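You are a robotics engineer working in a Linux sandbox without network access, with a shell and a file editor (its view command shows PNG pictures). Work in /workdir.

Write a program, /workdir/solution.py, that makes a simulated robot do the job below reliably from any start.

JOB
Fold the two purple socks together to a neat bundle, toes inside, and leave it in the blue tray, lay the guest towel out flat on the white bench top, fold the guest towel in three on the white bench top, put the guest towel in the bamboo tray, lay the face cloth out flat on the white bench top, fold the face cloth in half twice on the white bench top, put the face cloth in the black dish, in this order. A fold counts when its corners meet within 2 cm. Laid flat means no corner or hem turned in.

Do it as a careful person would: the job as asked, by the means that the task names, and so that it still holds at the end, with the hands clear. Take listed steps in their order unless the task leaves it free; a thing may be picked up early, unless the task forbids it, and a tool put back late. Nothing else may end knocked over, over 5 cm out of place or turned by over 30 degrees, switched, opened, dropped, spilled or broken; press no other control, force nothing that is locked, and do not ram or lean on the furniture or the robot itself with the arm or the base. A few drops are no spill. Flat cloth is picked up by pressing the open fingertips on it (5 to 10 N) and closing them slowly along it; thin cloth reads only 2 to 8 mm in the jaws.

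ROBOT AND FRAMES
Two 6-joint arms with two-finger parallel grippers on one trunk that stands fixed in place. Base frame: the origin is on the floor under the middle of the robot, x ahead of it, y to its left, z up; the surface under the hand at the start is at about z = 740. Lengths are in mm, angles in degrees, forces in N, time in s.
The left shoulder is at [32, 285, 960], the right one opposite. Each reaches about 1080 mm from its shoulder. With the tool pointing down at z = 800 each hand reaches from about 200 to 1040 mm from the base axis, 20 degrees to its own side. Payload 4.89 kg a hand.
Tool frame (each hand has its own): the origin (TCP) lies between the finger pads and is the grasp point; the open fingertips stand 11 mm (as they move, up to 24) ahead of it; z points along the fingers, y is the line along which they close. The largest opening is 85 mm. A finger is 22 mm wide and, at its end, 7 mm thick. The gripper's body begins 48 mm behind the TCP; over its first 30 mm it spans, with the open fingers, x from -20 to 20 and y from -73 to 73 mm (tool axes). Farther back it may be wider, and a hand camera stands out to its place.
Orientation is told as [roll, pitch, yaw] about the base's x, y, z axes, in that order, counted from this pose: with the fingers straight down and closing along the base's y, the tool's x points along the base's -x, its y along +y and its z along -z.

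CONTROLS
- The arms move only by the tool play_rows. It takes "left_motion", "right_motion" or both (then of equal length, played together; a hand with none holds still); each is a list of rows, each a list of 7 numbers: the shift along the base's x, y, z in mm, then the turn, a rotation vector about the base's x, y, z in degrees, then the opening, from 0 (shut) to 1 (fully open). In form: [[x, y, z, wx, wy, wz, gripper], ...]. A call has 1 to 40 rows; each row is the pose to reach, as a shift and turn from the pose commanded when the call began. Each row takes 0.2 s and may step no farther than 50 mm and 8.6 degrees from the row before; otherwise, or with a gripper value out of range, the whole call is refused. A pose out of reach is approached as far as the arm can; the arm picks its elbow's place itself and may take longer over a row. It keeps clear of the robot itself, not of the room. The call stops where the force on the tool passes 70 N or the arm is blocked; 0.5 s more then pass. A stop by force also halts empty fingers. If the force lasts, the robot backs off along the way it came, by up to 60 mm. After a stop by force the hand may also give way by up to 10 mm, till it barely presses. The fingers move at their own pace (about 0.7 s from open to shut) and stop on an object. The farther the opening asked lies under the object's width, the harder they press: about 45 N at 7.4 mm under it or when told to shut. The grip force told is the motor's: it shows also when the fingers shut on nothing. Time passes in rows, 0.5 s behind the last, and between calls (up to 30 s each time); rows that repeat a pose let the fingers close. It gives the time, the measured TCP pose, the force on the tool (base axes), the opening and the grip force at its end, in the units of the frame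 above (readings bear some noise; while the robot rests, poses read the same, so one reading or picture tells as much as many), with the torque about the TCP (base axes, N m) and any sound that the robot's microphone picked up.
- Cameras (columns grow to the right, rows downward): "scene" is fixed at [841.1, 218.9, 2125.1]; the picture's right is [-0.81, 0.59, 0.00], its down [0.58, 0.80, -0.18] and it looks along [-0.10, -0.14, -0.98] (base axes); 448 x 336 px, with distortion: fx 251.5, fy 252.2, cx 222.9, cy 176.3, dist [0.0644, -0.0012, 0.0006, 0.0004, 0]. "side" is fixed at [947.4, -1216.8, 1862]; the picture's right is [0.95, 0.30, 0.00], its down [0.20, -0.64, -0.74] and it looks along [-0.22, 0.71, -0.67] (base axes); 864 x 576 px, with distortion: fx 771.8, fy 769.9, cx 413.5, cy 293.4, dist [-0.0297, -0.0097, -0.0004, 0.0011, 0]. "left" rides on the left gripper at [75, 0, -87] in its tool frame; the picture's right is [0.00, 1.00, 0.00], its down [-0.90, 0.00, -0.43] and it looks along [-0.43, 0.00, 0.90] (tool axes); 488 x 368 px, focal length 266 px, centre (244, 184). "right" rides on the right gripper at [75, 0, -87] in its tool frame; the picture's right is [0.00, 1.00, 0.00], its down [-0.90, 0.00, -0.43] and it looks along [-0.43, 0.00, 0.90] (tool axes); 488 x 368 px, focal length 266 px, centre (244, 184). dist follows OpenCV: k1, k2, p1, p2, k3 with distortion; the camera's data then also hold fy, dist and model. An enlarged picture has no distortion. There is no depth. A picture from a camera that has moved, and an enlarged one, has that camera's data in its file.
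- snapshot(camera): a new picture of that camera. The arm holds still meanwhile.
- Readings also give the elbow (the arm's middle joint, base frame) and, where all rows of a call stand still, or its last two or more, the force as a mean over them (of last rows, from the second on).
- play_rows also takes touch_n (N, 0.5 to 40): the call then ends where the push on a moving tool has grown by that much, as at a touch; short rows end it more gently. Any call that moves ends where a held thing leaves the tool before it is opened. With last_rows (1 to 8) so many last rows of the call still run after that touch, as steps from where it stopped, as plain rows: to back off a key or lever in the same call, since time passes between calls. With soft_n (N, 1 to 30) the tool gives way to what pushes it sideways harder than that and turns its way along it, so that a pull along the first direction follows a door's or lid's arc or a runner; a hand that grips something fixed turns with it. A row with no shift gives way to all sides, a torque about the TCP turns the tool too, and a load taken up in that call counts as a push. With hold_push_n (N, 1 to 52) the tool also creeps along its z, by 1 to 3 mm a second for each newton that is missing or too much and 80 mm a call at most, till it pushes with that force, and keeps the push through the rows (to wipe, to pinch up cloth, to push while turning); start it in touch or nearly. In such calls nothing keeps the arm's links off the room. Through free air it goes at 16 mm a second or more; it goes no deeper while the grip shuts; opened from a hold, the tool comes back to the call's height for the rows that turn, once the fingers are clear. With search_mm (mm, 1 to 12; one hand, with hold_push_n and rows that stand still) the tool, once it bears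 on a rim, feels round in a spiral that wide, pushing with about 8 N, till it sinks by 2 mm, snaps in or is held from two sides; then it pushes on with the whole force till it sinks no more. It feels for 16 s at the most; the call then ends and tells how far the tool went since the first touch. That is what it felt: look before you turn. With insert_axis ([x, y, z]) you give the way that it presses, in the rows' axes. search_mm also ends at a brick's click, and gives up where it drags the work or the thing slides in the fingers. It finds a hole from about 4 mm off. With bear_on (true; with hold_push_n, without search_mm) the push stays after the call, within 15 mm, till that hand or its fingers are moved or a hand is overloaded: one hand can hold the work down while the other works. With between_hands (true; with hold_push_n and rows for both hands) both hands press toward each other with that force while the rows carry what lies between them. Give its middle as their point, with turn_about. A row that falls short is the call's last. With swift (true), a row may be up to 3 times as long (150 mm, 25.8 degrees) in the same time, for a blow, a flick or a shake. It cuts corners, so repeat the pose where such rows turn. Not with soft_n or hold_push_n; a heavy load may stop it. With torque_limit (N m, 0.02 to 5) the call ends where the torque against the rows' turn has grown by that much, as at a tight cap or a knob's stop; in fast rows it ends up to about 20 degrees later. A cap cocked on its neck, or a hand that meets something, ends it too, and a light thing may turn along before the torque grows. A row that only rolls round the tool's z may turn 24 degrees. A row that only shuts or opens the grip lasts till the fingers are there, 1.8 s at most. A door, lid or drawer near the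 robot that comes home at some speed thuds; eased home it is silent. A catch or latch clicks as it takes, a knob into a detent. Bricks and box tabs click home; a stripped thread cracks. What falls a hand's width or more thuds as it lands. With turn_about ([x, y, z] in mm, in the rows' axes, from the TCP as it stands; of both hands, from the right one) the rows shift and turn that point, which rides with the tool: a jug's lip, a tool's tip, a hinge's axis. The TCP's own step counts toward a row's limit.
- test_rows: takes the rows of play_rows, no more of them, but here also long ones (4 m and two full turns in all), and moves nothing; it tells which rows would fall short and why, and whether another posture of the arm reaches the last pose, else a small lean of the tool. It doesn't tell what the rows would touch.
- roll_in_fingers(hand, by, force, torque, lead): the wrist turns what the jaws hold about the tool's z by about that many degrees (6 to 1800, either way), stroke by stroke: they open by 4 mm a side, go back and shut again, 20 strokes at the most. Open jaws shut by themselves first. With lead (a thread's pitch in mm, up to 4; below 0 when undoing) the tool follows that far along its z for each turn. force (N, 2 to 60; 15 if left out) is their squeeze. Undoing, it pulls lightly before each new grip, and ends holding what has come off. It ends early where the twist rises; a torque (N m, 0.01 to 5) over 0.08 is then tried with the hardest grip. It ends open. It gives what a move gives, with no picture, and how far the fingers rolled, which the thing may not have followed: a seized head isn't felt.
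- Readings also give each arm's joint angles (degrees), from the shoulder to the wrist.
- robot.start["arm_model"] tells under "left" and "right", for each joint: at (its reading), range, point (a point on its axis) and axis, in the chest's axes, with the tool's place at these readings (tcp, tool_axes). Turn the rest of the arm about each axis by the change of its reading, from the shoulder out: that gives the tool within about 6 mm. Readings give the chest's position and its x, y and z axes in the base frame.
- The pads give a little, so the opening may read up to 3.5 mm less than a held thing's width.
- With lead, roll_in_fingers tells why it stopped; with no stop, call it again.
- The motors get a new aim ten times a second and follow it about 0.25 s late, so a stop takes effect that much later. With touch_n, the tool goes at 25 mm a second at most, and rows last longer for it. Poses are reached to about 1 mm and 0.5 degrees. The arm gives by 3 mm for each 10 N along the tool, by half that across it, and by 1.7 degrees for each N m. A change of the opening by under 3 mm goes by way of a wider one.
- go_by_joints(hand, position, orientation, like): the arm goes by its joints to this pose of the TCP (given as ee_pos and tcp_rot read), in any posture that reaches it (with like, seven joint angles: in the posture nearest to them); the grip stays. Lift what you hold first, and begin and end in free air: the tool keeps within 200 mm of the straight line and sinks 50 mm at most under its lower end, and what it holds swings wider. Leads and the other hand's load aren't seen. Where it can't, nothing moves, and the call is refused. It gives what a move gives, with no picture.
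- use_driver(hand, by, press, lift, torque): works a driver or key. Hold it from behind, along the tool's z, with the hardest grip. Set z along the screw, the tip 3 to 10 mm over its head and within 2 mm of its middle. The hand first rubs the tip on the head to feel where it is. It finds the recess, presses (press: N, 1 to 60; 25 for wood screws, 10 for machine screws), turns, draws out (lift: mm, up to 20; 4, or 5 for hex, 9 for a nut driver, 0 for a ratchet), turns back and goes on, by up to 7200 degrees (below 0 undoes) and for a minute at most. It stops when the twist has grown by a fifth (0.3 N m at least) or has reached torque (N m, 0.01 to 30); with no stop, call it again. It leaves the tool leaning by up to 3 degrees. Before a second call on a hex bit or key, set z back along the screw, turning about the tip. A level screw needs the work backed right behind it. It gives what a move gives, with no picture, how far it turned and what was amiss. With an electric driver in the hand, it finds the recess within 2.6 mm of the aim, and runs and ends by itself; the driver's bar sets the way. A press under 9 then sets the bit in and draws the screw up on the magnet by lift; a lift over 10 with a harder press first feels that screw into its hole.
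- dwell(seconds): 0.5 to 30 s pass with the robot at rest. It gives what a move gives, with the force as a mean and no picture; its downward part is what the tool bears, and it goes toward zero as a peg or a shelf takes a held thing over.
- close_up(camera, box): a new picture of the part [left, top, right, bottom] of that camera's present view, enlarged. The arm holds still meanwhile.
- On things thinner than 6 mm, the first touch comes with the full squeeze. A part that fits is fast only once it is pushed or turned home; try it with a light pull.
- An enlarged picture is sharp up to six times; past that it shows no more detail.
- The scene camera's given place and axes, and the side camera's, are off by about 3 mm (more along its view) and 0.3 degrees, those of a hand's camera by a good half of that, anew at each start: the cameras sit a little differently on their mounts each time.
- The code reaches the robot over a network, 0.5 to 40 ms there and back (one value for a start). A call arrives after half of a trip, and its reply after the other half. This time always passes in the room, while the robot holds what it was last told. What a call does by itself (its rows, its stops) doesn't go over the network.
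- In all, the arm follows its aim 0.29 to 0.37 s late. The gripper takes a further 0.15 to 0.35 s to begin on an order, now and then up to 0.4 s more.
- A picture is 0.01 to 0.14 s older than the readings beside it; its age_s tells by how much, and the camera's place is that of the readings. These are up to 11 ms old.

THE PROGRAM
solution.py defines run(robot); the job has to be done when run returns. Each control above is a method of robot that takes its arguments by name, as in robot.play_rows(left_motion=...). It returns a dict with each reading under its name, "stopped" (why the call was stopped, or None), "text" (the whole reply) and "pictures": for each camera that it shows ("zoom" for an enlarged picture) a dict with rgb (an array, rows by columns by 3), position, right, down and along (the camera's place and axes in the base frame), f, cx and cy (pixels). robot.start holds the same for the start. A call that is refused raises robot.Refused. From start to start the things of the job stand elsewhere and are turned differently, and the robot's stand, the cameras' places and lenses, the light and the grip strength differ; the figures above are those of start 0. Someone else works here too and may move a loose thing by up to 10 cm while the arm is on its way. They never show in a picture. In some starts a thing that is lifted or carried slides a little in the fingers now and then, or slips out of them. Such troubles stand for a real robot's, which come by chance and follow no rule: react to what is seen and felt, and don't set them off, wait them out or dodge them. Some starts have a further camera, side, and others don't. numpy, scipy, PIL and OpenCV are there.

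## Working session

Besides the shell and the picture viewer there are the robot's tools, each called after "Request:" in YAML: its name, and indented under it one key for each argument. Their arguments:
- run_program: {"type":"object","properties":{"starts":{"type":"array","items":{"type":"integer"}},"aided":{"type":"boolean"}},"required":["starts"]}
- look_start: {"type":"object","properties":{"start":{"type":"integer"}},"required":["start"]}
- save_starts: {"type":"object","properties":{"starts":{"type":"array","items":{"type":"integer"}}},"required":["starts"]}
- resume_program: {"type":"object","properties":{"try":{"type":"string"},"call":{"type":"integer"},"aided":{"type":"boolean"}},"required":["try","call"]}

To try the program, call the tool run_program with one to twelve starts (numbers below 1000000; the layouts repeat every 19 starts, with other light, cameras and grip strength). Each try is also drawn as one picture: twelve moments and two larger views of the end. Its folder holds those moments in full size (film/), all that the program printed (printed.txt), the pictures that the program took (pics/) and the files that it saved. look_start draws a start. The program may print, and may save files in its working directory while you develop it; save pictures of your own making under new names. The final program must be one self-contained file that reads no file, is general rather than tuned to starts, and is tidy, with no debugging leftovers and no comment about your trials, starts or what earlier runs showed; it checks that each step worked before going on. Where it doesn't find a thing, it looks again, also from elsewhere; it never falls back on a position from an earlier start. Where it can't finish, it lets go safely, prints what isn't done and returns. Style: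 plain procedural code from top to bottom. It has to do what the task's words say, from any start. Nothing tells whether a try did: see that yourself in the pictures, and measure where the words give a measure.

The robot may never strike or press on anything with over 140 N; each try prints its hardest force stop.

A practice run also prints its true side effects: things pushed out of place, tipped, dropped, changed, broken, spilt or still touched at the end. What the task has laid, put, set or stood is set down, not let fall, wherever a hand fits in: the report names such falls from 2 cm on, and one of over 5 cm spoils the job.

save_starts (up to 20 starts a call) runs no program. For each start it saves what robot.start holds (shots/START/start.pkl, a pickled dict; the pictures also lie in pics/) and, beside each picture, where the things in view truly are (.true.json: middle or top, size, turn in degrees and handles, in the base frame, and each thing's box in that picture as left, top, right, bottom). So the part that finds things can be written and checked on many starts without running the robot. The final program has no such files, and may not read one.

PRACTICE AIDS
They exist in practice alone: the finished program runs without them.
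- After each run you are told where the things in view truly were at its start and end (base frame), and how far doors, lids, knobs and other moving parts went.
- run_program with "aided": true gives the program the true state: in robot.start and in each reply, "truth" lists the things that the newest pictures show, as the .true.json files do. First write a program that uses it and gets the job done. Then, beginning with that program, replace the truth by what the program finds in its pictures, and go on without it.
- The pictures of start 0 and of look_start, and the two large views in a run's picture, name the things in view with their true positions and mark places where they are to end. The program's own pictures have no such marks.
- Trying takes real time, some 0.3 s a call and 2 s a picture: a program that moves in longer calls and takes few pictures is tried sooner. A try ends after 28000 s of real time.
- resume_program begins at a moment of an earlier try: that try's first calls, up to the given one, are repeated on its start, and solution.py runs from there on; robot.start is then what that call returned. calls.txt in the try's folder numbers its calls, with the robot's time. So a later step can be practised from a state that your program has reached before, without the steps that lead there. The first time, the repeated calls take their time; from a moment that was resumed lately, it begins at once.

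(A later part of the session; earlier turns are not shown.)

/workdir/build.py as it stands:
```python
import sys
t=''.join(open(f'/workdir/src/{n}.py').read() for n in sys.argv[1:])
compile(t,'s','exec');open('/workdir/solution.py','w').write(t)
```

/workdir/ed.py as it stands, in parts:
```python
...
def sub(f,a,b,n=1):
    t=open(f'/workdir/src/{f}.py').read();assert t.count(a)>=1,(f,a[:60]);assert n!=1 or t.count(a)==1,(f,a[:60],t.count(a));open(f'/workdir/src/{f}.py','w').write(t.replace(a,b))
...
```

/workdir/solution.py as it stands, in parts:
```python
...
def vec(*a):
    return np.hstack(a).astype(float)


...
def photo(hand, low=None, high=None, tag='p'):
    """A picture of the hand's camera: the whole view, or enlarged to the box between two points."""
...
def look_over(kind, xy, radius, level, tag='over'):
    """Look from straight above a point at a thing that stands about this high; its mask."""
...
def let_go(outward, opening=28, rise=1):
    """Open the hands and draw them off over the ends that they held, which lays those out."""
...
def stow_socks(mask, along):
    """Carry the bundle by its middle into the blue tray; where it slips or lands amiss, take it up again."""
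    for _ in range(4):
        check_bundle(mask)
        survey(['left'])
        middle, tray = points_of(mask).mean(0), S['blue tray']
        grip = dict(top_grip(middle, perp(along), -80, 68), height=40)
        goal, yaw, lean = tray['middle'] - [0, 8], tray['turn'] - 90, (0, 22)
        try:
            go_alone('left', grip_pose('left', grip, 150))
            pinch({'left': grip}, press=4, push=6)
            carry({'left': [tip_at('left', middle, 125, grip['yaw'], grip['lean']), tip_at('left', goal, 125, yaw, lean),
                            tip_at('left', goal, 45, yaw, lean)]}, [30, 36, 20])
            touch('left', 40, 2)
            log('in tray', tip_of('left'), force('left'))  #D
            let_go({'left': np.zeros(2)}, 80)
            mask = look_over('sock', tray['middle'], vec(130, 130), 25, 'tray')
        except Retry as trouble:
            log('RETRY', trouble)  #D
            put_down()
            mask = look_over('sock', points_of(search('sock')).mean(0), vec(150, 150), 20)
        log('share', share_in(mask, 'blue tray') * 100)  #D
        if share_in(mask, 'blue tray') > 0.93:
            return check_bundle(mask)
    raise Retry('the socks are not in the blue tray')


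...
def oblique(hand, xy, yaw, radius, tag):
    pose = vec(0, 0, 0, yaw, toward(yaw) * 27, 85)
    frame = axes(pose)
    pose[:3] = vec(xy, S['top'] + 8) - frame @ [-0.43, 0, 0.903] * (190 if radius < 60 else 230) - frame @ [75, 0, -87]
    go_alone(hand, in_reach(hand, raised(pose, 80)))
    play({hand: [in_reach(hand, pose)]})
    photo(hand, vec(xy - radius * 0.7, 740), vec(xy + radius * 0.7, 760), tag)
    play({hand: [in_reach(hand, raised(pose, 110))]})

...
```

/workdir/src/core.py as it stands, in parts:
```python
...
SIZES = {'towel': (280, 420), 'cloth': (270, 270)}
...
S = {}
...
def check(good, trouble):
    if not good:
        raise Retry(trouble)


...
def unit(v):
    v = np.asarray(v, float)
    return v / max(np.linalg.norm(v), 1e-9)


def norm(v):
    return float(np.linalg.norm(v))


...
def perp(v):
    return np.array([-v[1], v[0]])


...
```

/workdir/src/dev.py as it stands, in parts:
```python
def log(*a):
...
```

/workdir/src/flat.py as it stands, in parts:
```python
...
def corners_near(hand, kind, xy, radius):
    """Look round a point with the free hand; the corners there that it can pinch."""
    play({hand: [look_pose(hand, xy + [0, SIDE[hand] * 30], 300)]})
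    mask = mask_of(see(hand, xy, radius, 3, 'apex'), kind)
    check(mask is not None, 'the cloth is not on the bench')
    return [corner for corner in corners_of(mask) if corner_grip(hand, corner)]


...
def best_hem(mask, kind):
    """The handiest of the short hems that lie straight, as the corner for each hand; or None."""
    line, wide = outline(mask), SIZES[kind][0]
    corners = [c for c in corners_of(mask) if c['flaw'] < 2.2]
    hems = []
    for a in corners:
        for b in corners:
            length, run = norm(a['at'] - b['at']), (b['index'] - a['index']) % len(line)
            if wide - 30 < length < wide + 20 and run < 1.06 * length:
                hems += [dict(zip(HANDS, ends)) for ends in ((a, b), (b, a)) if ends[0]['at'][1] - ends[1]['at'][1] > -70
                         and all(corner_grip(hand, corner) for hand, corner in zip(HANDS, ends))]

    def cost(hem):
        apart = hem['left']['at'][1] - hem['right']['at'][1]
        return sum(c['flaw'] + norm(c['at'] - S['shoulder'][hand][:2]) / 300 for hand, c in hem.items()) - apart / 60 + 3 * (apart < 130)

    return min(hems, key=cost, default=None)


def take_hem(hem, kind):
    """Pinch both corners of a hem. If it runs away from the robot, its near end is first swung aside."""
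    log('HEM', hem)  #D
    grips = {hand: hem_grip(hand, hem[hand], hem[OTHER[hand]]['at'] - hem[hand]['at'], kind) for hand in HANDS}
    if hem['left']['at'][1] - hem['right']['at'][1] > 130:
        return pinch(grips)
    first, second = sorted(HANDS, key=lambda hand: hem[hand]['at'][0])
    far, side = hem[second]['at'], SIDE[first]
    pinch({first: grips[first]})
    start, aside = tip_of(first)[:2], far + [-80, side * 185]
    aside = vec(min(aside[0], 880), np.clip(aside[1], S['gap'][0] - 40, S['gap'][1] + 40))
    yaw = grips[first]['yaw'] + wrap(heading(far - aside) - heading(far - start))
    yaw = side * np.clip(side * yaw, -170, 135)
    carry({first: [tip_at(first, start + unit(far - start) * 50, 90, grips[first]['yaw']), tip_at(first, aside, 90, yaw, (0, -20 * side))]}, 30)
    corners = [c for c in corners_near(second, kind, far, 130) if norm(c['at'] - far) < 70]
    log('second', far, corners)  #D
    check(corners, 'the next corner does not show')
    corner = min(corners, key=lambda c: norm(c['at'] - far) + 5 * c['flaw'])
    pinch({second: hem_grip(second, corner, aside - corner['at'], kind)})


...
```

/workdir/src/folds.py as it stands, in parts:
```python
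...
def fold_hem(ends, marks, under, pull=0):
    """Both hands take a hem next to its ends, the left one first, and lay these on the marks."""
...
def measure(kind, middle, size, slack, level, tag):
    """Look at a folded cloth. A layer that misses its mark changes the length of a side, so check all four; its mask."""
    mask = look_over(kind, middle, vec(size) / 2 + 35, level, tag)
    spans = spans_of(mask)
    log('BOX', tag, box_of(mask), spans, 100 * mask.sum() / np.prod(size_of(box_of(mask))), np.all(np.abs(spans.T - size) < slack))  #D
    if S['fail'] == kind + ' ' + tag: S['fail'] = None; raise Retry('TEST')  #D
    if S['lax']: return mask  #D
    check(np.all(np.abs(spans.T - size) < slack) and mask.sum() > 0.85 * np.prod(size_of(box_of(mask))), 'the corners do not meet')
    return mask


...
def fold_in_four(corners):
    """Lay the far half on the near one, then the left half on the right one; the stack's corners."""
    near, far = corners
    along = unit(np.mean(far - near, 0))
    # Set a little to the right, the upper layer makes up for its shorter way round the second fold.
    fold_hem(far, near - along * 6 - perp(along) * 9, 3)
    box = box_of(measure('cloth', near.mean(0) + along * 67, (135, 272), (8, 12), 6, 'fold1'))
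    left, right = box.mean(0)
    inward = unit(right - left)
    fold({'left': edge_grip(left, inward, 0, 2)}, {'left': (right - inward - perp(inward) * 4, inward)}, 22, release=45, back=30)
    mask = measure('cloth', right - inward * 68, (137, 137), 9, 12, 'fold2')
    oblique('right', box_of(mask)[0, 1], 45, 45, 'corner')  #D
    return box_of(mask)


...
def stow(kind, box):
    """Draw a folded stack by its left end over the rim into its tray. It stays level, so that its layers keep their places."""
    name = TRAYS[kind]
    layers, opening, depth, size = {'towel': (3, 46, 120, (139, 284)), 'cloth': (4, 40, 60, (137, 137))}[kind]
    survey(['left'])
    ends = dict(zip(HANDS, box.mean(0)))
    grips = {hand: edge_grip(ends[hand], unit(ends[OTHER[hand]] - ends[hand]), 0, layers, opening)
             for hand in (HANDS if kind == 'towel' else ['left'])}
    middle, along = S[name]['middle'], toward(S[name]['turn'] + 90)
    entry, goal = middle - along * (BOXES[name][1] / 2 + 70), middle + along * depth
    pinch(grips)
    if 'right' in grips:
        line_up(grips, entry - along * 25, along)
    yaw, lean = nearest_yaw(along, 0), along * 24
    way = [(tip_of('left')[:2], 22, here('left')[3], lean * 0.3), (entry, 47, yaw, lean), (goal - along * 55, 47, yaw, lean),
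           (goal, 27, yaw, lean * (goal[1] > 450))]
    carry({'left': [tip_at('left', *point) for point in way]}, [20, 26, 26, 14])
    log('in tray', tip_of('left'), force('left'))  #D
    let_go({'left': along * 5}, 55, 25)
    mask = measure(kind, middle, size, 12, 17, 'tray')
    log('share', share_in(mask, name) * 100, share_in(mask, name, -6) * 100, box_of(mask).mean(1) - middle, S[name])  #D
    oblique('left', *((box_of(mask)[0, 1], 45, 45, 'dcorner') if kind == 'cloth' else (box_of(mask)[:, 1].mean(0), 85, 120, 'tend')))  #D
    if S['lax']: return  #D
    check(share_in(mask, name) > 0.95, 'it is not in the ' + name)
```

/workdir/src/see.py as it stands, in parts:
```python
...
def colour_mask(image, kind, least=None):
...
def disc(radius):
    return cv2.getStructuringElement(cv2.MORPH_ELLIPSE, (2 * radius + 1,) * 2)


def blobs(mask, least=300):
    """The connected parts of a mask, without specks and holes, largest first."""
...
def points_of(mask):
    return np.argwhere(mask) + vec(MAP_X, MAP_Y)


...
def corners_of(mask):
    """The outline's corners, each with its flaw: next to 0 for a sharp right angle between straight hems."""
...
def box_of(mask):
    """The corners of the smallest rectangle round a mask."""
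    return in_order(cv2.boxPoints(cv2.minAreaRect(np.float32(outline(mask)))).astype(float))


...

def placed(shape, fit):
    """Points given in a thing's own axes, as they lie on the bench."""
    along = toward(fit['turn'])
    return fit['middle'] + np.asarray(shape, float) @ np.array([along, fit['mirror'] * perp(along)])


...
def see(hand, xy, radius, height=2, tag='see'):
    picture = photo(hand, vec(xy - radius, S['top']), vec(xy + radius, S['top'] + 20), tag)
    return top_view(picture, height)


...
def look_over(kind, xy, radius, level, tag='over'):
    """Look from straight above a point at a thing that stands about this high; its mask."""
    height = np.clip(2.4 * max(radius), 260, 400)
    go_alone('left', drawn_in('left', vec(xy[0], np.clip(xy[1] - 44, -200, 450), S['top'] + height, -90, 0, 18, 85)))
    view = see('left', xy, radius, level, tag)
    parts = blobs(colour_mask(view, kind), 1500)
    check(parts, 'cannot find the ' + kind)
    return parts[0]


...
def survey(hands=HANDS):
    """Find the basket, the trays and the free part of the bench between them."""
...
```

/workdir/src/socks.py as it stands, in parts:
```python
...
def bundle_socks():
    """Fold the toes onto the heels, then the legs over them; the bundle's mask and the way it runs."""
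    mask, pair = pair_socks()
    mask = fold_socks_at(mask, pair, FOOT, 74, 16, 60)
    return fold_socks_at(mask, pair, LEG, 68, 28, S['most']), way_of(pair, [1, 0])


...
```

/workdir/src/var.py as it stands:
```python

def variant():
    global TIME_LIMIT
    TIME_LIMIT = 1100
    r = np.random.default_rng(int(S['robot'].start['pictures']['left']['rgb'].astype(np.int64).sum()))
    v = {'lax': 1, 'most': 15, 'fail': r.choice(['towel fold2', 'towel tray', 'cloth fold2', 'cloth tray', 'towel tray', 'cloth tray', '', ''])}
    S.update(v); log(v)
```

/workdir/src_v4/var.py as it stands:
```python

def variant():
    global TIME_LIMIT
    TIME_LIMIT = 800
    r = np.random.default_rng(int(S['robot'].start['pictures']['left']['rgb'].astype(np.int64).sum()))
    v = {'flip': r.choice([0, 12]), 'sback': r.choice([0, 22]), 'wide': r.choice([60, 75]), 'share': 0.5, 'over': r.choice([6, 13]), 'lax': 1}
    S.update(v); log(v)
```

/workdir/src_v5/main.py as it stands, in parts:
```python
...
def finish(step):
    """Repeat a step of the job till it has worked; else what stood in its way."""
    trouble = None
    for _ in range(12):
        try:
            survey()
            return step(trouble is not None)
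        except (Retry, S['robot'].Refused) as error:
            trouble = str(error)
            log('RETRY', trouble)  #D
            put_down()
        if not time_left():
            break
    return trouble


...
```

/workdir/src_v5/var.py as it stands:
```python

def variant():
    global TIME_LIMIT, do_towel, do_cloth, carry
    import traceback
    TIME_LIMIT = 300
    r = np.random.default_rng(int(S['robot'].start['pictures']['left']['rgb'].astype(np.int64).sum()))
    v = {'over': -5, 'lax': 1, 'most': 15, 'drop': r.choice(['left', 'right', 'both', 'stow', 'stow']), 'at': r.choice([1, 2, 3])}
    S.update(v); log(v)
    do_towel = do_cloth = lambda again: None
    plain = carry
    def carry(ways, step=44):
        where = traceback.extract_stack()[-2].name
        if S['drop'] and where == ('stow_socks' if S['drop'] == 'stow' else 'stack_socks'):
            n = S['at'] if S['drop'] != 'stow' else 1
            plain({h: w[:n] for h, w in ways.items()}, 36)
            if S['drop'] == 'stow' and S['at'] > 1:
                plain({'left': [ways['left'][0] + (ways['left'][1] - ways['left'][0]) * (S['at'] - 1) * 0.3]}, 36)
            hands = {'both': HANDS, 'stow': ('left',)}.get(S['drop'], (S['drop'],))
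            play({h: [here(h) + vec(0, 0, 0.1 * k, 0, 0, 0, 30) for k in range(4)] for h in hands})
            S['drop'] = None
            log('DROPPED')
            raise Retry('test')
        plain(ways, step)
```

View /workdir/v/a.png

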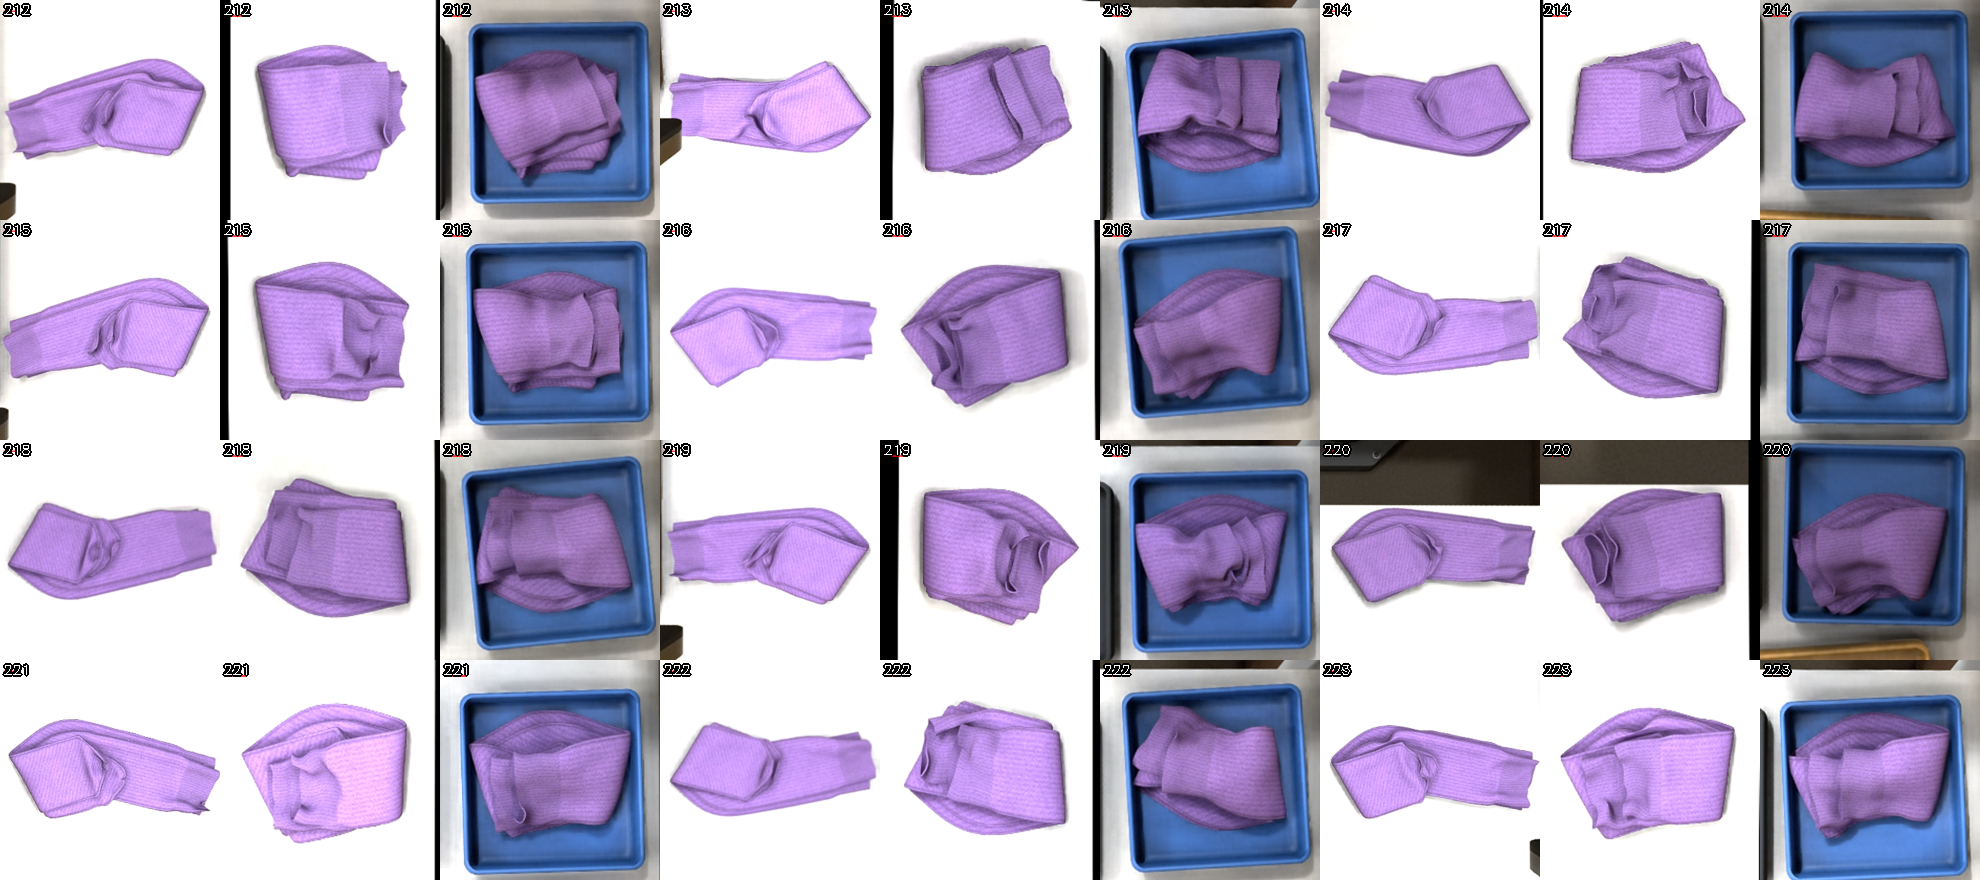

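```bash
cd /workdir && cp -r src src_v6 && cat ed.py && python - <<'E'
from ed import *
sub('see','''def placed(shape, fit):''','''def stray_edges(view, mask):
    """How much sharp edge shows well inside a folded cloth; only a third of the towel from its near side may a hem lie."""
    shade, box = np.log(np.maximum(view[..., 1], 0.02)), box_of(mask)
    ridge = np.abs(cv2.GaussianBlur(shade, (0, 0), 0.8) - cv2.GaussianBlur(shade, (0, 0), 2))
    inner = cv2.erode(mask.astype(np.uint8), disc(18)) > 0
    edges = points_of(inner & (ridge > max(0.06, 8 * np.median(ridge[inner]))))
    return np.sum(np.abs((edges - box[0, 0]) @ unit(box[1, 0] - box[0, 0]) - SIZES['towel'][1] / 3) > 18)


def placed(shape, fit):''')
sub('see','''    view = see('left', xy, radius, level, tag)
    parts = blobs(colour_mask(view, kind), 1500)''','''    S['view'] = see('left', xy, radius, level, tag)
    parts = blobs(colour_mask(S['view'], kind), 1500)''')
sub('folds',"""np.all(np.abs(spans.T - size) < slack))  #D""","""np.all(np.abs(spans.T - size) < slack), 'edges', stray_edges(S['view'], mask))  #D""")
sub('folds',"""'the corners do not meet')
""","""'the corners do not meet')
    check(stray_edges(S['view'], mask) < 60, 'a hem is turned back or falls short')
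""")
sub('folds',"fold_hem(far, near - along * 6 - perp(along) * 9, 3)","fold_hem(far, near - np.outer((6, 9), along) - perp(along) * 8, 3)")
sub('folds',"(right - inward - perp(inward) * 4, inward)","(right + inward * 4 - perp(inward) * 4, inward)")
sub('folds',"(3, 46, 120, (139, 284))","(3, 46, 104, (139, 284))")
sub('folds',"""    mask = measure(kind, middle, size, 12, 17, 'tray')
""","""    survey(['left'])
    mask = measure(kind, middle, size, 12, 17, 'tray')
""")
sub('flat',"corners_near(second, kind, far, 130) if norm(c['at'] - far) < 70]","corners_near(second, kind, far, 150) if norm(c['at'] - far) < 110]")
sub('flat',"corners = [c for c in corners_of(mask) if c['flaw'] < 2.2]","corners = [c for c in corners_of(mask) if c['flaw'] < 2.2 and c['at'][0] < 965]")
sub('main',"range(12)","range(30)")
sub('socks',"28, S['most'])","28, 15)")
E
grep -n "tag" src/{core,see,grip,socks,flat,folds,main}.py | grep -v '#D' | cut -c1-170; grep -n "'tip'\|'apex'\|'tray'\|'fold[12]'" src/{core,see,grip,socks,flat,folds,main}.py | grep -v '#D' | cut -c1-170; cat d6.py | head -40
```

```text
import re
def sub(f,a,b,n=1):
    t=open(f'/workdir/src/{f}.py').read();assert t.count(a)>=1,(f,a[:60]);assert n!=1 or t.count(a)==1,(f,a[:60],t.count(a));open(f'/workdir/src/{f}.py','w').write(t.replace(a,b))
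def cut(f,name,new):
    t=open(f'/workdir/src/{f}.py').read();m=re.search(rf'^def {name}\(.*?(?=^def |^# -----|\Z)',t,re.S|re.M);assert m,name
    open(f'/workdir/src/{f}.py','w').write(t[:m.start()]+(new.strip('\n')+'\n\n\n' if new else '')+t[m.end():])
src/see.py:21:def photo(hand, low=None, high=None, tag='p'):
src/see.py:268:def see(hand, xy, radius, height=2, tag='see'):
src/see.py:269:    picture = photo(hand, vec(xy - radius, S['top']), vec(xy + radius, S['top'] + 20), tag)
src/see.py:279:def look(kind, hand='left', tag='look'):
src/see.py:282:    S['view'] = top_view(photo(hand, tag='wide'))
src/see.py:287:    return mask_of(see(hand, (points.min(0) + points.max(0)) / 2, np.ptp(points, axis=0) / 2 + 25, tag=tag), kind)
src/see.py:290:def look_over(kind, xy, radius, level, tag='over'):
src/see.py:294:    S['view'] = see('left', xy, radius, level, tag)
src/see.py:310:        S['view'] = top_view(photo(hand, tag='search'), 25)
src/see.py:323:            picture = photo(hand, tag='survey')
src/socks.py:108:        mask = look('sock', tag='socks')
src/socks.py:159:        mask = look('sock', hand, tag='sfold')
src/folds.py:13:def measure(kind, middle, size, slack, level, tag):
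src/folds.py:15:    mask = look_over(kind, middle, vec(size) / 2 + 35, level, tag)
src/socks.py:194:            mask = look_over('sock', tray['middle'], vec(130, 130), 25, 'tray')
src/flat.py:15:    mask = mask_of(see(other, vec(front + 190, y - side * 10), 200, 3, 'tip'), kind)
src/flat.py:105:    mask = mask_of(see(hand, xy, radius, 3, 'apex'), kind)
src/folds.py:30:    near, far = box_of(measure('towel', far.mean(0) - along * (pull + 140), (276, 282), (10, 14), 6, 'fold1'))
src/folds.py:32:    box = box_of(measure('towel', near.mean(0) + along * 70, (139, 284), (10, 14), 10, 'fold2'))
src/folds.py:43:    box = box_of(measure('cloth', near.mean(0) + along * 67, (135, 272), (8, 12), 6, 'fold1'))
src/folds.py:47:    mask = measure('cloth', right - inward * 68, (137, 137), 9, 12, 'fold2')
src/folds.py:80:    mask = measure(kind, middle, size, 12, 17, 'tray')
from mock import *
import sys,inspect
def local(fn):
    f=[f for f in inspect.stack() if f.function==fn]
    return f[0].frame.f_locals if f else None
def make(mode):
    n={}
    def count(k):n[k]=n.get(k,0)+1;return n[k]
    def scene(g,w):
        P=g['placed'];o=[(rect(780,-420,150,100),25,COL['towel']),(rect(880,-350,60,160),25,COL['cloth'])];SK=COL['sock']
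        A={'middle':np.array([670,0.]),'turn':100,'mirror':1};B={'middle':np.array([900,-20.]),'turn':80,'mirror':1}
        if mode&1:A={'middle':np.array([700,0.]),'turn':-75,'mirror':1};B={'middle':np.array([900,-20.]),'turn':-105,'mirror':-1}
        if 'survey' in w:return o
        if 'gather_socks' in w:
            return o+([(rect(716,440,100,200),20,SK)] if count('g')<3 else [(rect(716,40,100,200),20,SK)])
        if 'pair_socks' in w:
            k=(count('s')+1)//2-(mode&2)//2
            if k==0:return o+[(P(g['SOCK'],A),2,SK),(rect(860,40,90,170,30),2,SK)]
            return o+([(P(g['SOCK'],A),2,SK),(P(g['SOCK'],B),2,SK)] if k==1 else [(P(g['SOCK'],B if mode&1 else A),2,SK)])
        if 'fold_socks_at' in w:
            f=local('fold_socks_at');pr=f['pair']
            if f['turn']>f['most_turn']:return o+[(P([(-80,20),(-30,-19),(22,-19),(159,-80),(193,-10),(30,72),(-40,73)] if f['under']>20 else g['SOCK'],pr)+f['landing']*40,5,SK)]
            return o+[(P([(-80,20),(-30,-19),(22,-19),(159,-80),(193,-10),(30,72),(-40,73)] if f['under']<20 else [(-70,20),(-30,-30),(50,-30),(60,50),(-40,73)],pr),5,SK)]
        if 'stow_socks' in w:
            if mode&2 and count('t')==1:return o+[(rect(716,440,120,120),20,SK)]
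            if mode&2 and n['t']==2:return o+[(rect(716,440,120,260),20,SK)]
            return o+[(rect(716,530,120,120),20,SK)]
        t=g['tip_of']
        if 'lay_flat' in w and 'search' not in w:
            f=local('lay_flat');kind=f['kind'];W,L=g['SIZES'][kind];c=COL[kind]
            if 'draw_out' in w:
                d=local('draw_out');h=d['hand'];p=t(h)[:2];u=np.array([-.58,-.81*g['SIDE'][h]]);v=np.array([-u[1],u[0]]);d=(180 if d['short'] else np.hypot(W,L)-(t(h)[2]-740)+20)
                return o+[(np.array([p,p+u*(d-80)+v*80,p+u*d,p+u*(d-80)-v*80]),3,c)]
            if 'take_hem' in w:
                d=local('take_hem');p=d['far'];q=d['aside'];u=(q-p)/np.linalg.norm(q-p);v=np.array([-u[1],u[0]]);v=v*np.sign(-v[0])
                return o+[(np.array([p,p+u*100,p+u*100+v*100,p+v*100]),3,c)]
            if 'take_neighbour' in w:
                h=[h for h in('left','right') if g['holds'](h)][0];p=t(h)[:2];s=g['SIDE'][h]
                return o+[(np.array([p,p+[-150,-s*140],p+[0,-s*300]]),3,c)]
            if local('look') and 'see' not in w:count(kind)
```

```bash
cd /workdir && python - <<'E'
from ed import *
sub('socks',"""            let_go({'left': np.zeros(2)}, 80)
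            mask = look_over('sock', tray['middle']""","""            let_go({'left': np.zeros(2)}, 80)
            survey(['left'])
            mask = look_over('sock', tray['middle']""")
sub('dev',"photo(hand, vec(xy - radius * 0.7, 740), vec(xy + radius * 0.7, 760), tag)","photo(hand, vec(xy - radius * 0.7, 735), vec(xy + radius * 0.9, 775), tag)")
E
cat > final.py <<'E'
import re
t=''.join(open(f'/workdir/src/{n}.py').read() for n in 'head core see grip socks flat folds main'.split())
t=''.join(l for l in t.splitlines(True) if not l.rstrip().endswith('#D'))
t=re.sub(r", tag='\w+'",'',t);t=t.replace(', tag=tag','').replace(', tag)',')')
t=re.sub(r", '(tip|apex|tray|fold1|fold2)'\)",')',t)
t=re.sub(r'\n{3,}','\n\n\n',t).rstrip('\n')+'\n'
assert 'tag' not in t and 'log(' not in t.replace('np.log(','')
compile(t,'s','exec');open('/workdir/solution.py','w').write(t)
E
cat > src/head.py <<'E'
"""Bundle the socks, then lay out and fold the guest towel and the face cloth, and put each in its tray.

The hand cameras' pictures are turned into maps of the bench top, in which things are told by their colour.
Every step is checked by the fingers' opening or in a new picture, and is repeated if it has not worked.
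"""
E
sed -i 's/TIME_LIMIT = 1100/TIME_LIMIT = 1500/' src/var.py
cat > src/var0.py <<'E'

def variant():
    global TIME_LIMIT
    TIME_LIMIT = 1500
    S.update({'lax': 0, 'fail': None})
E
python build.py core see grip socks flat folds main dev var0 && timeout 550 python d6.py 0 1 2>&1 | tail -5
```

```text
517s/89: black dish {middle: [708.0, 313.0], turn: 0.0, mirror: 1, share: 1.0}
520s/89: BOX tray [[[641.0, 380.0], [641.0, 246.0]], [[775.0, 380.0], [775.0, 246.0]]] [[135.0, 135.0], [135.0, 135.0]] 101.4 True edges 0
520s/89: share 100.0 100.0 [[-67.0, 0.0], [67.0, 0.0]] {middle: [708.0, 313.0], turn: 0.0, mirror: 1, share: 1.0}
526s/90: STEP the face cloth folded in the black dish None
```

Request:
run_program:
  starts: [300,301,302,303,304,305,306,307,308,309,310,311]

```text
start 300: the program ran to its end; ended at 987 s after 417 calls; force stops 0; side effects: none; picture: runs/016_start300/film.png
truly, at the start (base frame, mm): sock tray top [715.0, 532.0, 745.0], turned -90.0 degrees; purple sock middle [669.0, -15.0, 742.0]; purple sock middle [928.0, -6.0, 742.0]; guest towel middle [753.0, -437.0, 777.0]; white bench top top [938.0, 33.0, 740.0], turned -90.0 degrees; bath tray top [938.0, 401.0, 745.0], turned -94.0 degrees; face cloth middle [869.0, -415.0, 767.0]; cloth dish top [708.0, 313.0, 745.0], turned -90.0 degrees; brown laundry basket middle [784.0, -378.0, 772.0], turned -86.0 degrees; black dish middle [708.0, 313.0, 751.0], turned -90.0 degrees
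truly, at the end (base frame, mm): sock tray top [715.0, 532.0, 745.0], turned -90.0 degrees; purple sock middle [706.0, 521.0, 762.0]; purple sock middle [712.0, 522.0, 761.0]; guest towel middle [932.0, 402.0, 755.0]; white bench top top [938.0, 33.0, 740.0], turned -90.0 degrees; bath tray top [938.0, 401.0, 745.0], turned -94.0 degrees; face cloth middle [709.0, 308.0, 758.0]; cloth dish top [708.0, 313.0, 745.0], turned -90.0 degrees; black dish middle [708.0, 313.0, 751.0], turned -90.0 degrees; brown laundry basket middle [784.0, -378.0, 772.0], turned -86.0 degrees; blue tray middle [715.0, 532.0, 756.0], turned -90.0 degrees; bamboo tray middle [938.0, 401.0, 753.0], turned -94.0 degrees; room door lever middle [399.0, 672.0, 1021.0], turned to -0.0 degrees (shut 0.0, open 40.0)
truly, parts that move: room door lever turns from 0 (shut) to 40 (open) degrees: -0 at the start, -0 to -0 on the way, -0 at the end
Done.

start 301: the program ran to its end; ended at 577 s after 248 calls; force stops 0; side effects: none; picture: runs/016_start301/film.png
truly, at the start (base frame, mm): sock tray top [722.0, 517.0, 745.0], turned -86.0 degrees; purple sock middle [927.0, 9.0, 742.0]; purple sock middle [718.0, -11.0, 742.0]; guest towel middle [846.0, -449.0, 777.0]; white bench top top [938.0, 33.0, 740.0], turned -90.0 degrees; bath tray top [947.0, 399.0, 745.0], turned -88.0 degrees; face cloth middle [963.0, -436.0, 767.0]; cloth dish top [708.0, 313.0, 745.0], turned -90.0 degrees; black dish middle [708.0, 313.0, 751.0], turned -90.0 degrees; brown laundry basket middle [881.0, -393.0, 772.0], turned -91.0 degrees
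truly, at the end (base frame, mm): sock tray top [722.0, 517.0, 745.0], turned -86.0 degrees; purple sock middle [716.0, 520.0, 762.0]; purple sock middle [722.0, 520.0, 765.0]; guest towel middle [930.0, 401.0, 754.0]; white bench top top [938.0, 33.0, 740.0], turned -90.0 degrees; bath tray top [947.0, 399.0, 745.0], turned -88.0 degrees; face cloth middle [705.0, 317.0, 758.0]; cloth dish top [708.0, 313.0, 745.0], turned -90.0 degrees; black dish middle [708.0, 313.0, 751.0], turned -90.0 degrees; blue tray middle [722.0, 517.0, 756.0], turned -86.0 degrees; brown laundry basket middle [881.0, -393.0, 772.0], turned -91.0 degrees; bamboo tray middle [947.0, 399.0, 753.0], turned -88.0 degrees; room door lever middle [399.0, 672.0, 1021.0], turned to -0.0 degrees (shut 0.0, open 40.0)
truly, parts that move: room door lever turns from 0 (shut) to 40 (open) degrees: -0 at the start, -0 to -0 on the way, -0 at the end
Done.

start 302: the program ran to its end; ended at 684 s after 307 calls; force stops 0; side effects: none; picture: runs/016_start302/film.png
truly, at the start (base frame, mm): sock tray top [708.0, 508.0, 745.0], turned -90.0 degrees; purple sock middle [880.0, -2.0, 742.0]; purple sock middle [717.0, 21.0, 743.0]; guest towel middle [773.0, -430.0, 777.0]; white bench top top [938.0, 33.0, 740.0], turned -90.0 degrees; bath tray top [945.0, 425.0, 745.0], turned -88.0 degrees; face cloth middle [889.0, -412.0, 767.0]; cloth dish top [710.0, 314.0, 745.0], turned -90.0 degrees; brown laundry basket middle [805.0, -372.0, 772.0], turned -88.0 degrees; black dish middle [710.0, 314.0, 751.0], turned -90.0 degrees; blue tray middle [708.0, 508.0, 756.0], turned -90.0 degrees
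truly, at the end (base frame, mm): sock tray top [708.0, 508.0, 745.0], turned -90.0 degrees; purple sock middle [701.0, 490.0, 761.0]; purple sock middle [702.0, 490.0, 761.0]; guest towel middle [942.0, 438.0, 754.0]; white bench top top [938.0, 33.0, 740.0], turned -90.0 degrees; bath tray top [945.0, 425.0, 745.0], turned -88.0 degrees; face cloth middle [707.0, 321.0, 758.0]; cloth dish top [710.0, 314.0, 745.0], turned -90.0 degrees; black dish middle [710.0, 314.0, 751.0], turned -90.0 degrees; brown laundry basket middle [805.0, -372.0, 772.0], turned -88.0 degrees; blue tray middle [708.0, 508.0, 756.0], turned -90.0 degrees; bamboo tray middle [945.0, 425.0, 753.0], turned -88.0 degrees; room door lever middle [399.0, 672.0, 1021.0], turned to -0.0 degrees (shut 0.0, open 40.0)
truly, parts that move: room door lever turns from 0 (shut) to 40 (open) degrees: -0 at the start, -0 to -0 on the way, -0 at the end
Done.

start 303: the program ran to its end; ended at 1390 s after 604 calls; force stops 0; side effects: none; picture: runs/016_start303/film.png
truly, at the start (base frame, mm): sock tray top [709.0, 518.0, 745.0], turned -99.0 degrees; purple sock middle [669.0, 4.0, 742.0]; purple sock middle [928.0, 5.0, 742.0]; guest towel middle [744.0, -442.0, 777.0]; white bench top top [938.0, 33.0, 740.0], turned -90.0 degrees; bath tray top [936.0, 402.0, 745.0], turned -92.0 degrees; face cloth middle [860.0, -422.0, 767.0]; cloth dish top [708.0, 313.0, 745.0], turned -90.0 degrees; brown laundry basket middle [775.0, -384.0, 772.0], turned -87.0 degrees; black dish middle [708.0, 313.0, 751.0], turned -90.0 degrees
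truly, at the end (base frame, mm): sock tray top [709.0, 518.0, 745.0], turned -99.0 degrees; purple sock middle [696.0, 510.0, 761.0]; purple sock middle [700.0, 512.0, 760.0]; guest towel middle [918.0, 410.0, 754.0]; white bench top top [938.0, 33.0, 740.0], turned -90.0 degrees; bath tray top [936.0, 402.0, 745.0], turned -92.0 degrees; face cloth middle [696.0, 313.0, 758.0]; cloth dish top [708.0, 313.0, 745.0], turned -90.0 degrees; black dish middle [708.0, 313.0, 751.0], turned -90.0 degrees; brown laundry basket middle [775.0, -384.0, 772.0], turned -87.0 degrees; blue tray middle [709.0, 518.0, 756.0], turned -99.0 degrees; bamboo tray middle [936.0, 402.0, 753.0], turned -92.0 degrees; room door lever middle [399.0, 672.0, 1021.0], turned to -0.0 degrees (shut 0.0, open 40.0)
truly, parts that move: room door lever turns from 0 (shut) to 40 (open) degrees: -0 at the start, -0 to -0 on the way, -0 at the end
Done.

start 304: the program ran to its end; ended at 1161 s after 487 calls; force stops 0; side effects: none; picture: runs/016_start304/film.png
truly, at the start (base frame, mm): sock tray top [716.0, 524.0, 745.0], turned -87.0 degrees; purple sock middle [669.0, -16.0, 742.0]; purple sock middle [927.0, -29.0, 742.0]; guest towel middle [737.0, -423.0, 777.0]; white bench top top [938.0, 33.0, 740.0], turned -90.0 degrees; bath tray top [941.0, 442.0, 745.0], turned -89.0 degrees; face cloth middle [854.0, -410.0, 767.0]; cloth dish top [708.0, 313.0, 745.0], turned -90.0 degrees; brown laundry basket middle [771.0, -367.0, 772.0], turned -90.0 degrees; black dish middle [708.0, 313.0, 751.0], turned -90.0 degrees
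truly, at the end (base frame, mm): sock tray top [716.0, 524.0, 745.0], turned -87.0 degrees; purple sock middle [706.0, 525.0, 761.0]; purple sock middle [711.0, 525.0, 760.0]; guest towel middle [938.0, 455.0, 754.0]; white bench top top [938.0, 33.0, 740.0], turned -90.0 degrees; bath tray top [941.0, 479.0, 745.0], turned -90.0 degrees; face cloth middle [706.0, 317.0, 757.0]; cloth dish top [708.0, 313.0, 745.0], turned -90.0 degrees; black dish middle [708.0, 313.0, 751.0], turned -90.0 degrees; brown laundry basket middle [771.0, -367.0, 772.0], turned -90.0 degrees; blue tray middle [716.0, 524.0, 756.0], turned -87.0 degrees; bamboo tray middle [941.0, 479.0, 753.0], turned -90.0 degrees; room door lever middle [399.0, 672.0, 1021.0], turned to -0.0 degrees (shut 0.0, open 40.0)
truly, parts that move: room door lever turns from 0 (shut) to 40 (open) degrees: -0 at the start, -0 to -0 on the way, -0 at the end
Done.

start 305: the program ran to its end; ended at 1431 s after 584 calls; force stops 0; side effects: none; picture: runs/016_start305/film.png
truly, at the start (base frame, mm): sock tray top [703.0, 524.0, 745.0], turned -86.0 degrees; purple sock middle [668.0, -39.0, 742.0]; purple sock middle [927.0, -12.0, 742.0]; guest towel middle [737.0, -440.0, 777.0]; white bench top top [938.0, 33.0, 740.0], turned -90.0 degrees; bath tray top [949.0, 406.0, 745.0], turned -86.0 degrees; face cloth middle [854.0, -432.0, 767.0]; cloth dish top [708.0, 313.0, 745.0], turned -90.0 degrees; brown laundry basket middle [773.0, -385.0, 772.0], turned -93.0 degrees; black dish middle [708.0, 313.0, 751.0], turned -90.0 degrees
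truly, at the end (base frame, mm): sock tray top [703.0, 524.0, 745.0], turned -86.0 degrees; purple sock middle [717.0, 523.0, 765.0]; purple sock middle [714.0, 522.0, 762.0]; guest towel middle [939.0, 399.0, 754.0]; white bench top top [938.0, 33.0, 740.0], turned -90.0 degrees; bath tray top [949.0, 406.0, 745.0], turned -86.0 degrees; face cloth middle [709.0, 324.0, 758.0]; cloth dish top [708.0, 313.0, 745.0], turned -90.0 degrees; black dish middle [708.0, 313.0, 751.0], turned -90.0 degrees; brown laundry basket middle [773.0, -386.0, 772.0], turned -93.0 degrees; blue tray middle [703.0, 524.0, 756.0], turned -86.0 degrees; bamboo tray middle [949.0, 406.0, 753.0], turned -86.0 degrees; room door lever middle [399.0, 672.0, 1021.0], turned to -0.0 degrees (shut 0.0, open 40.0)
truly, parts that move: room door lever turns from 0 (shut) to 40 (open) degrees: -0 at the start, -0 to -0 on the way, -0 at the end
Done.

start 306: the program ran to its end; ended at 522 s after 232 calls; force stops 0; side effects: none; picture: runs/016_start306/film.png
truly, at the start (base frame, mm): sock tray top [708.0, 523.0, 745.0], turned -92.0 degrees; purple sock middle [928.0, -10.0, 742.0]; purple sock middle [718.0, 14.0, 742.0]; guest towel middle [756.0, -446.0, 777.0]; white bench top top [938.0, 33.0, 740.0], turned -90.0 degrees; bath tray top [935.0, 418.0, 745.0], turned -87.0 degrees; face cloth middle [873.0, -431.0, 767.0]; cloth dish top [708.0, 313.0, 745.0], turned -90.0 degrees; brown laundry basket middle [790.0, -389.0, 772.0], turned -89.0 degrees; black dish middle [708.0, 313.0, 751.0], turned -90.0 degrees
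truly, at the end (base frame, mm): sock tray top [708.0, 523.0, 745.0], turned -92.0 degrees; purple sock middle [708.0, 504.0, 762.0]; purple sock middle [711.0, 520.0, 761.0]; guest towel middle [936.0, 418.0, 756.0]; white bench top top [938.0, 33.0, 740.0], turned -90.0 degrees; bath tray top [935.0, 418.0, 745.0], turned -87.0 degrees; face cloth middle [701.0, 312.0, 758.0]; cloth dish top [708.0, 313.0, 745.0], turned -90.0 degrees; black dish middle [708.0, 313.0, 751.0], turned -90.0 degrees; brown laundry basket middle [790.0, -389.0, 772.0], turned -89.0 degrees; blue tray middle [708.0, 523.0, 756.0], turned -92.0 degrees; bamboo tray middle [935.0, 418.0, 753.0], turned -87.0 degrees; room door lever middle [399.0, 672.0, 1021.0], turned to -0.0 degrees (shut 0.0, open 40.0)
truly, parts that move: room door lever turns from 0 (shut) to 40 (open) degrees: -0 at the start, -0 to -0 on the way, -0 at the end
Done.

start 307: the program ran to its end; ended at 912 s after 393 calls; force stops 0; side effects: none; picture: runs/016_start307/film.png
truly, at the start (base frame, mm): sock tray top [698.0, 516.0, 745.0], turned -89.0 degrees; purple sock middle [717.0, -13.0, 742.0]; purple sock middle [878.0, -21.0, 743.0]; guest towel middle [808.0, -447.0, 777.0]; white bench top top [938.0, 33.0, 740.0], turned -90.0 degrees; bath tray top [937.0, 427.0, 745.0], turned -87.0 degrees; face cloth middle [925.0, -433.0, 767.0]; cloth dish top [708.0, 313.0, 745.0], turned -90.0 degrees; black dish middle [708.0, 313.0, 751.0], turned -90.0 degrees; brown laundry basket middle [842.0, -391.0, 772.0], turned -90.0 degrees
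truly, at the end (base frame, mm): sock tray top [698.0, 516.0, 745.0], turned -89.0 degrees; purple sock middle [712.0, 508.0, 759.0]; purple sock middle [700.0, 504.0, 760.0]; guest towel middle [929.0, 439.0, 754.0]; white bench top top [938.0, 33.0, 740.0], turned -90.0 degrees; bath tray top [937.0, 427.0, 745.0], turned -87.0 degrees; face cloth middle [698.0, 305.0, 757.0]; cloth dish top [708.0, 313.0, 745.0], turned -90.0 degrees; black dish middle [708.0, 313.0, 751.0], turned -90.0 degrees; brown laundry basket middle [842.0, -391.0, 772.0], turned -90.0 degrees; blue tray middle [698.0, 516.0, 756.0], turned -89.0 degrees; bamboo tray middle [937.0, 427.0, 753.0], turned -87.0 degrees; room door lever middle [399.0, 672.0, 1021.0], turned to -0.0 degrees (shut 0.0, open 40.0)
truly, parts that move: room door lever turns from 0 (shut) to 40 (open) degrees: -0 at the start, -0 to -0 on the way, -0 at the end
Done.

start 308: the program ran to its end; ended at 877 s after 375 calls; force stops 0; side effects: none; picture: runs/016_start308/film.png
truly, at the start (base frame, mm): sock tray top [698.0, 517.0, 745.0], turned -84.0 degrees; purple sock middle [927.0, -27.0, 742.0]; purple sock middle [669.0, 11.0, 742.0]; guest towel middle [751.0, -445.0, 777.0]; white bench top top [938.0, 33.0, 740.0], turned -90.0 degrees; bath tray top [940.0, 401.0, 745.0], turned -88.0 degrees; face cloth middle [866.0, -424.0, 767.0]; cloth dish top [708.0, 313.0, 745.0], turned -90.0 degrees; brown laundry basket middle [781.0, -386.0, 772.0], turned -87.0 degrees; black dish middle [708.0, 313.0, 751.0], turned -90.0 degrees
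truly, at the end (base frame, mm): sock tray top [698.0, 517.0, 745.0], turned -84.0 degrees; purple sock middle [702.0, 512.0, 761.0]; purple sock middle [694.0, 513.0, 760.0]; guest towel middle [934.0, 402.0, 754.0]; white bench top top [938.0, 33.0, 740.0], turned -90.0 degrees; bath tray top [940.0, 401.0, 745.0], turned -88.0 degrees; face cloth middle [708.0, 312.0, 758.0]; cloth dish top [708.0, 313.0, 745.0], turned -90.0 degrees; black dish middle [708.0, 313.0, 751.0], turned -90.0 degrees; brown laundry basket middle [781.0, -386.0, 772.0], turned -87.0 degrees; blue tray middle [698.0, 517.0, 756.0], turned -84.0 degrees; bamboo tray middle [940.0, 401.0, 753.0], turned -88.0 degrees; room door lever middle [399.0, 672.0, 1021.0], turned to -0.0 degrees (shut 0.0, open 40.0)
truly, parts that move: room door lever turns from 0 (shut) to 40 (open) degrees: -0 at the start, -0 to -0 on the way, -0 at the end
Done.

start 309: the program ran to its end; ended at 1505 s after 631 calls; force stops 0; side effects: none; picture: runs/016_start309/film.png
truly, at the start (base frame, mm): sock tray top [718.0, 524.0, 745.0], turned -89.0 degrees; purple sock middle [928.0, -23.0, 742.0]; purple sock middle [717.0, -5.0, 742.0]; guest towel middle [738.0, -444.0, 777.0]; white bench top top [938.0, 33.0, 740.0], turned -90.0 degrees; bath tray top [933.0, 410.0, 745.0], turned -93.0 degrees; face cloth middle [855.0, -431.0, 767.0]; cloth dish top [708.0, 313.0, 745.0], turned -90.0 degrees; black dish middle [708.0, 313.0, 751.0], turned -90.0 degrees; brown laundry basket middle [772.0, -388.0, 772.0], turned -90.0 degrees
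truly, at the end (base frame, mm): sock tray top [718.0, 524.0, 745.0], turned -89.0 degrees; purple sock middle [690.0, 513.0, 761.0]; purple sock middle [698.0, 514.0, 761.0]; guest towel middle [842.0, 88.0, 758.0]; white bench top top [938.0, 33.0, 740.0], turned -90.0 degrees; bath tray top [933.0, 410.0, 745.0], turned -93.0 degrees; face cloth middle [855.0, -431.0, 767.0]; cloth dish top [708.0, 313.0, 745.0], turned -90.0 degrees; black dish middle [708.0, 313.0, 751.0], turned -90.0 degrees; brown laundry basket middle [772.0, -388.0, 772.0], turned -90.0 degrees; blue tray middle [718.0, 524.0, 756.0], turned -89.0 degrees; bamboo tray middle [933.0, 410.0, 753.0], turned -93.0 degrees; room door lever middle [399.0, 672.0, 1021.0], turned to -0.0 degrees (shut 0.0, open 40.0)
truly, parts that move: room door lever turns from 0 (shut) to 40 (open) degrees: -0 at the start, -0 to -0 on the way, -0 at the end
Not done: the guest towel folded in the bamboo tray, the face cloth folded in the black dish - the fingers did not get the cloth

start 310: the program ran to its end; ended at 1026 s after 461 calls; force stops 0; side effects: none; picture: runs/016_start310/film.png
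truly, at the start (base frame, mm): sock tray top [704.0, 521.0, 745.0], turned -89.0 degrees; purple sock middle [878.0, -24.0, 742.0]; purple sock middle [668.0, 25.0, 742.0]; guest towel middle [769.0, -444.0, 777.0]; white bench top top [938.0, 33.0, 740.0], turned -90.0 degrees; bath tray top [932.0, 420.0, 745.0], turned -86.0 degrees; face cloth middle [886.0, -430.0, 767.0]; cloth dish top [708.0, 313.0, 745.0], turned -90.0 degrees; brown laundry basket middle [803.0, -387.0, 772.0], turned -90.0 degrees; black dish middle [708.0, 313.0, 751.0], turned -90.0 degrees
truly, at the end (base frame, mm): sock tray top [704.0, 521.0, 745.0], turned -89.0 degrees; purple sock middle [693.0, 505.0, 763.0]; purple sock middle [692.0, 506.0, 762.0]; guest towel middle [932.0, 428.0, 754.0]; white bench top top [938.0, 33.0, 740.0], turned -90.0 degrees; bath tray top [932.0, 420.0, 745.0], turned -86.0 degrees; face cloth middle [705.0, 318.0, 758.0]; cloth dish top [708.0, 313.0, 745.0], turned -90.0 degrees; black dish middle [708.0, 313.0, 751.0], turned -90.0 degrees; brown laundry basket middle [803.0, -387.0, 772.0], turned -90.0 degrees; blue tray middle [704.0, 521.0, 756.0], turned -89.0 degrees; bamboo tray middle [932.0, 420.0, 753.0], turned -86.0 degrees
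Done.

start 311: the program ran to its end; ended at 555 s after 244 calls; force stops 0; side effects: none; picture: runs/016_start311/film.png
truly, at the start (base frame, mm): sock tray top [694.0, 521.0, 745.0], turned -85.0 degrees; purple sock middle [880.0, 8.0, 742.0]; purple sock middle [717.0, 1.0, 743.0]; guest towel middle [854.0, -418.0, 777.0]; white bench top top [938.0, 33.0, 740.0], turned -90.0 degrees; bath tray top [950.0, 431.0, 745.0], turned -97.0 degrees; face cloth middle [972.0, -418.0, 767.0]; cloth dish top [708.0, 313.0, 745.0], turned -90.0 degrees; black dish middle [708.0, 313.0, 751.0], turned -90.0 degrees; brown laundry basket middle [895.0, -366.0, 772.0], turned -97.0 degrees
truly, at the end (base frame, mm): sock tray top [694.0, 521.0, 745.0], turned -85.0 degrees; purple sock middle [688.0, 522.0, 759.0]; purple sock middle [700.0, 520.0, 758.0]; guest towel middle [940.0, 442.0, 754.0]; white bench top top [938.0, 33.0, 740.0], turned -90.0 degrees; bath tray top [950.0, 431.0, 745.0], turned -97.0 degrees; face cloth middle [705.0, 313.0, 758.0]; cloth dish top [708.0, 313.0, 745.0], turned -90.0 degrees; black dish middle [708.0, 313.0, 751.0], turned -90.0 degrees; blue tray middle [694.0, 521.0, 756.0], turned -85.0 degrees; brown laundry basket middle [895.0, -366.0, 772.0], turned -97.0 degrees; bamboo tray middle [950.0, 431.0, 753.0], turned -97.0 degrees; room door lever middle [399.0, 672.0, 1021.0], turned to -0.0 degrees (shut 0.0, open 40.0)
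truly, parts that move: room door lever turns from 0 (shut) to 40 (open) degrees: -0 at the start, -0 to -0 on the way, -0 at the end
Done.
```

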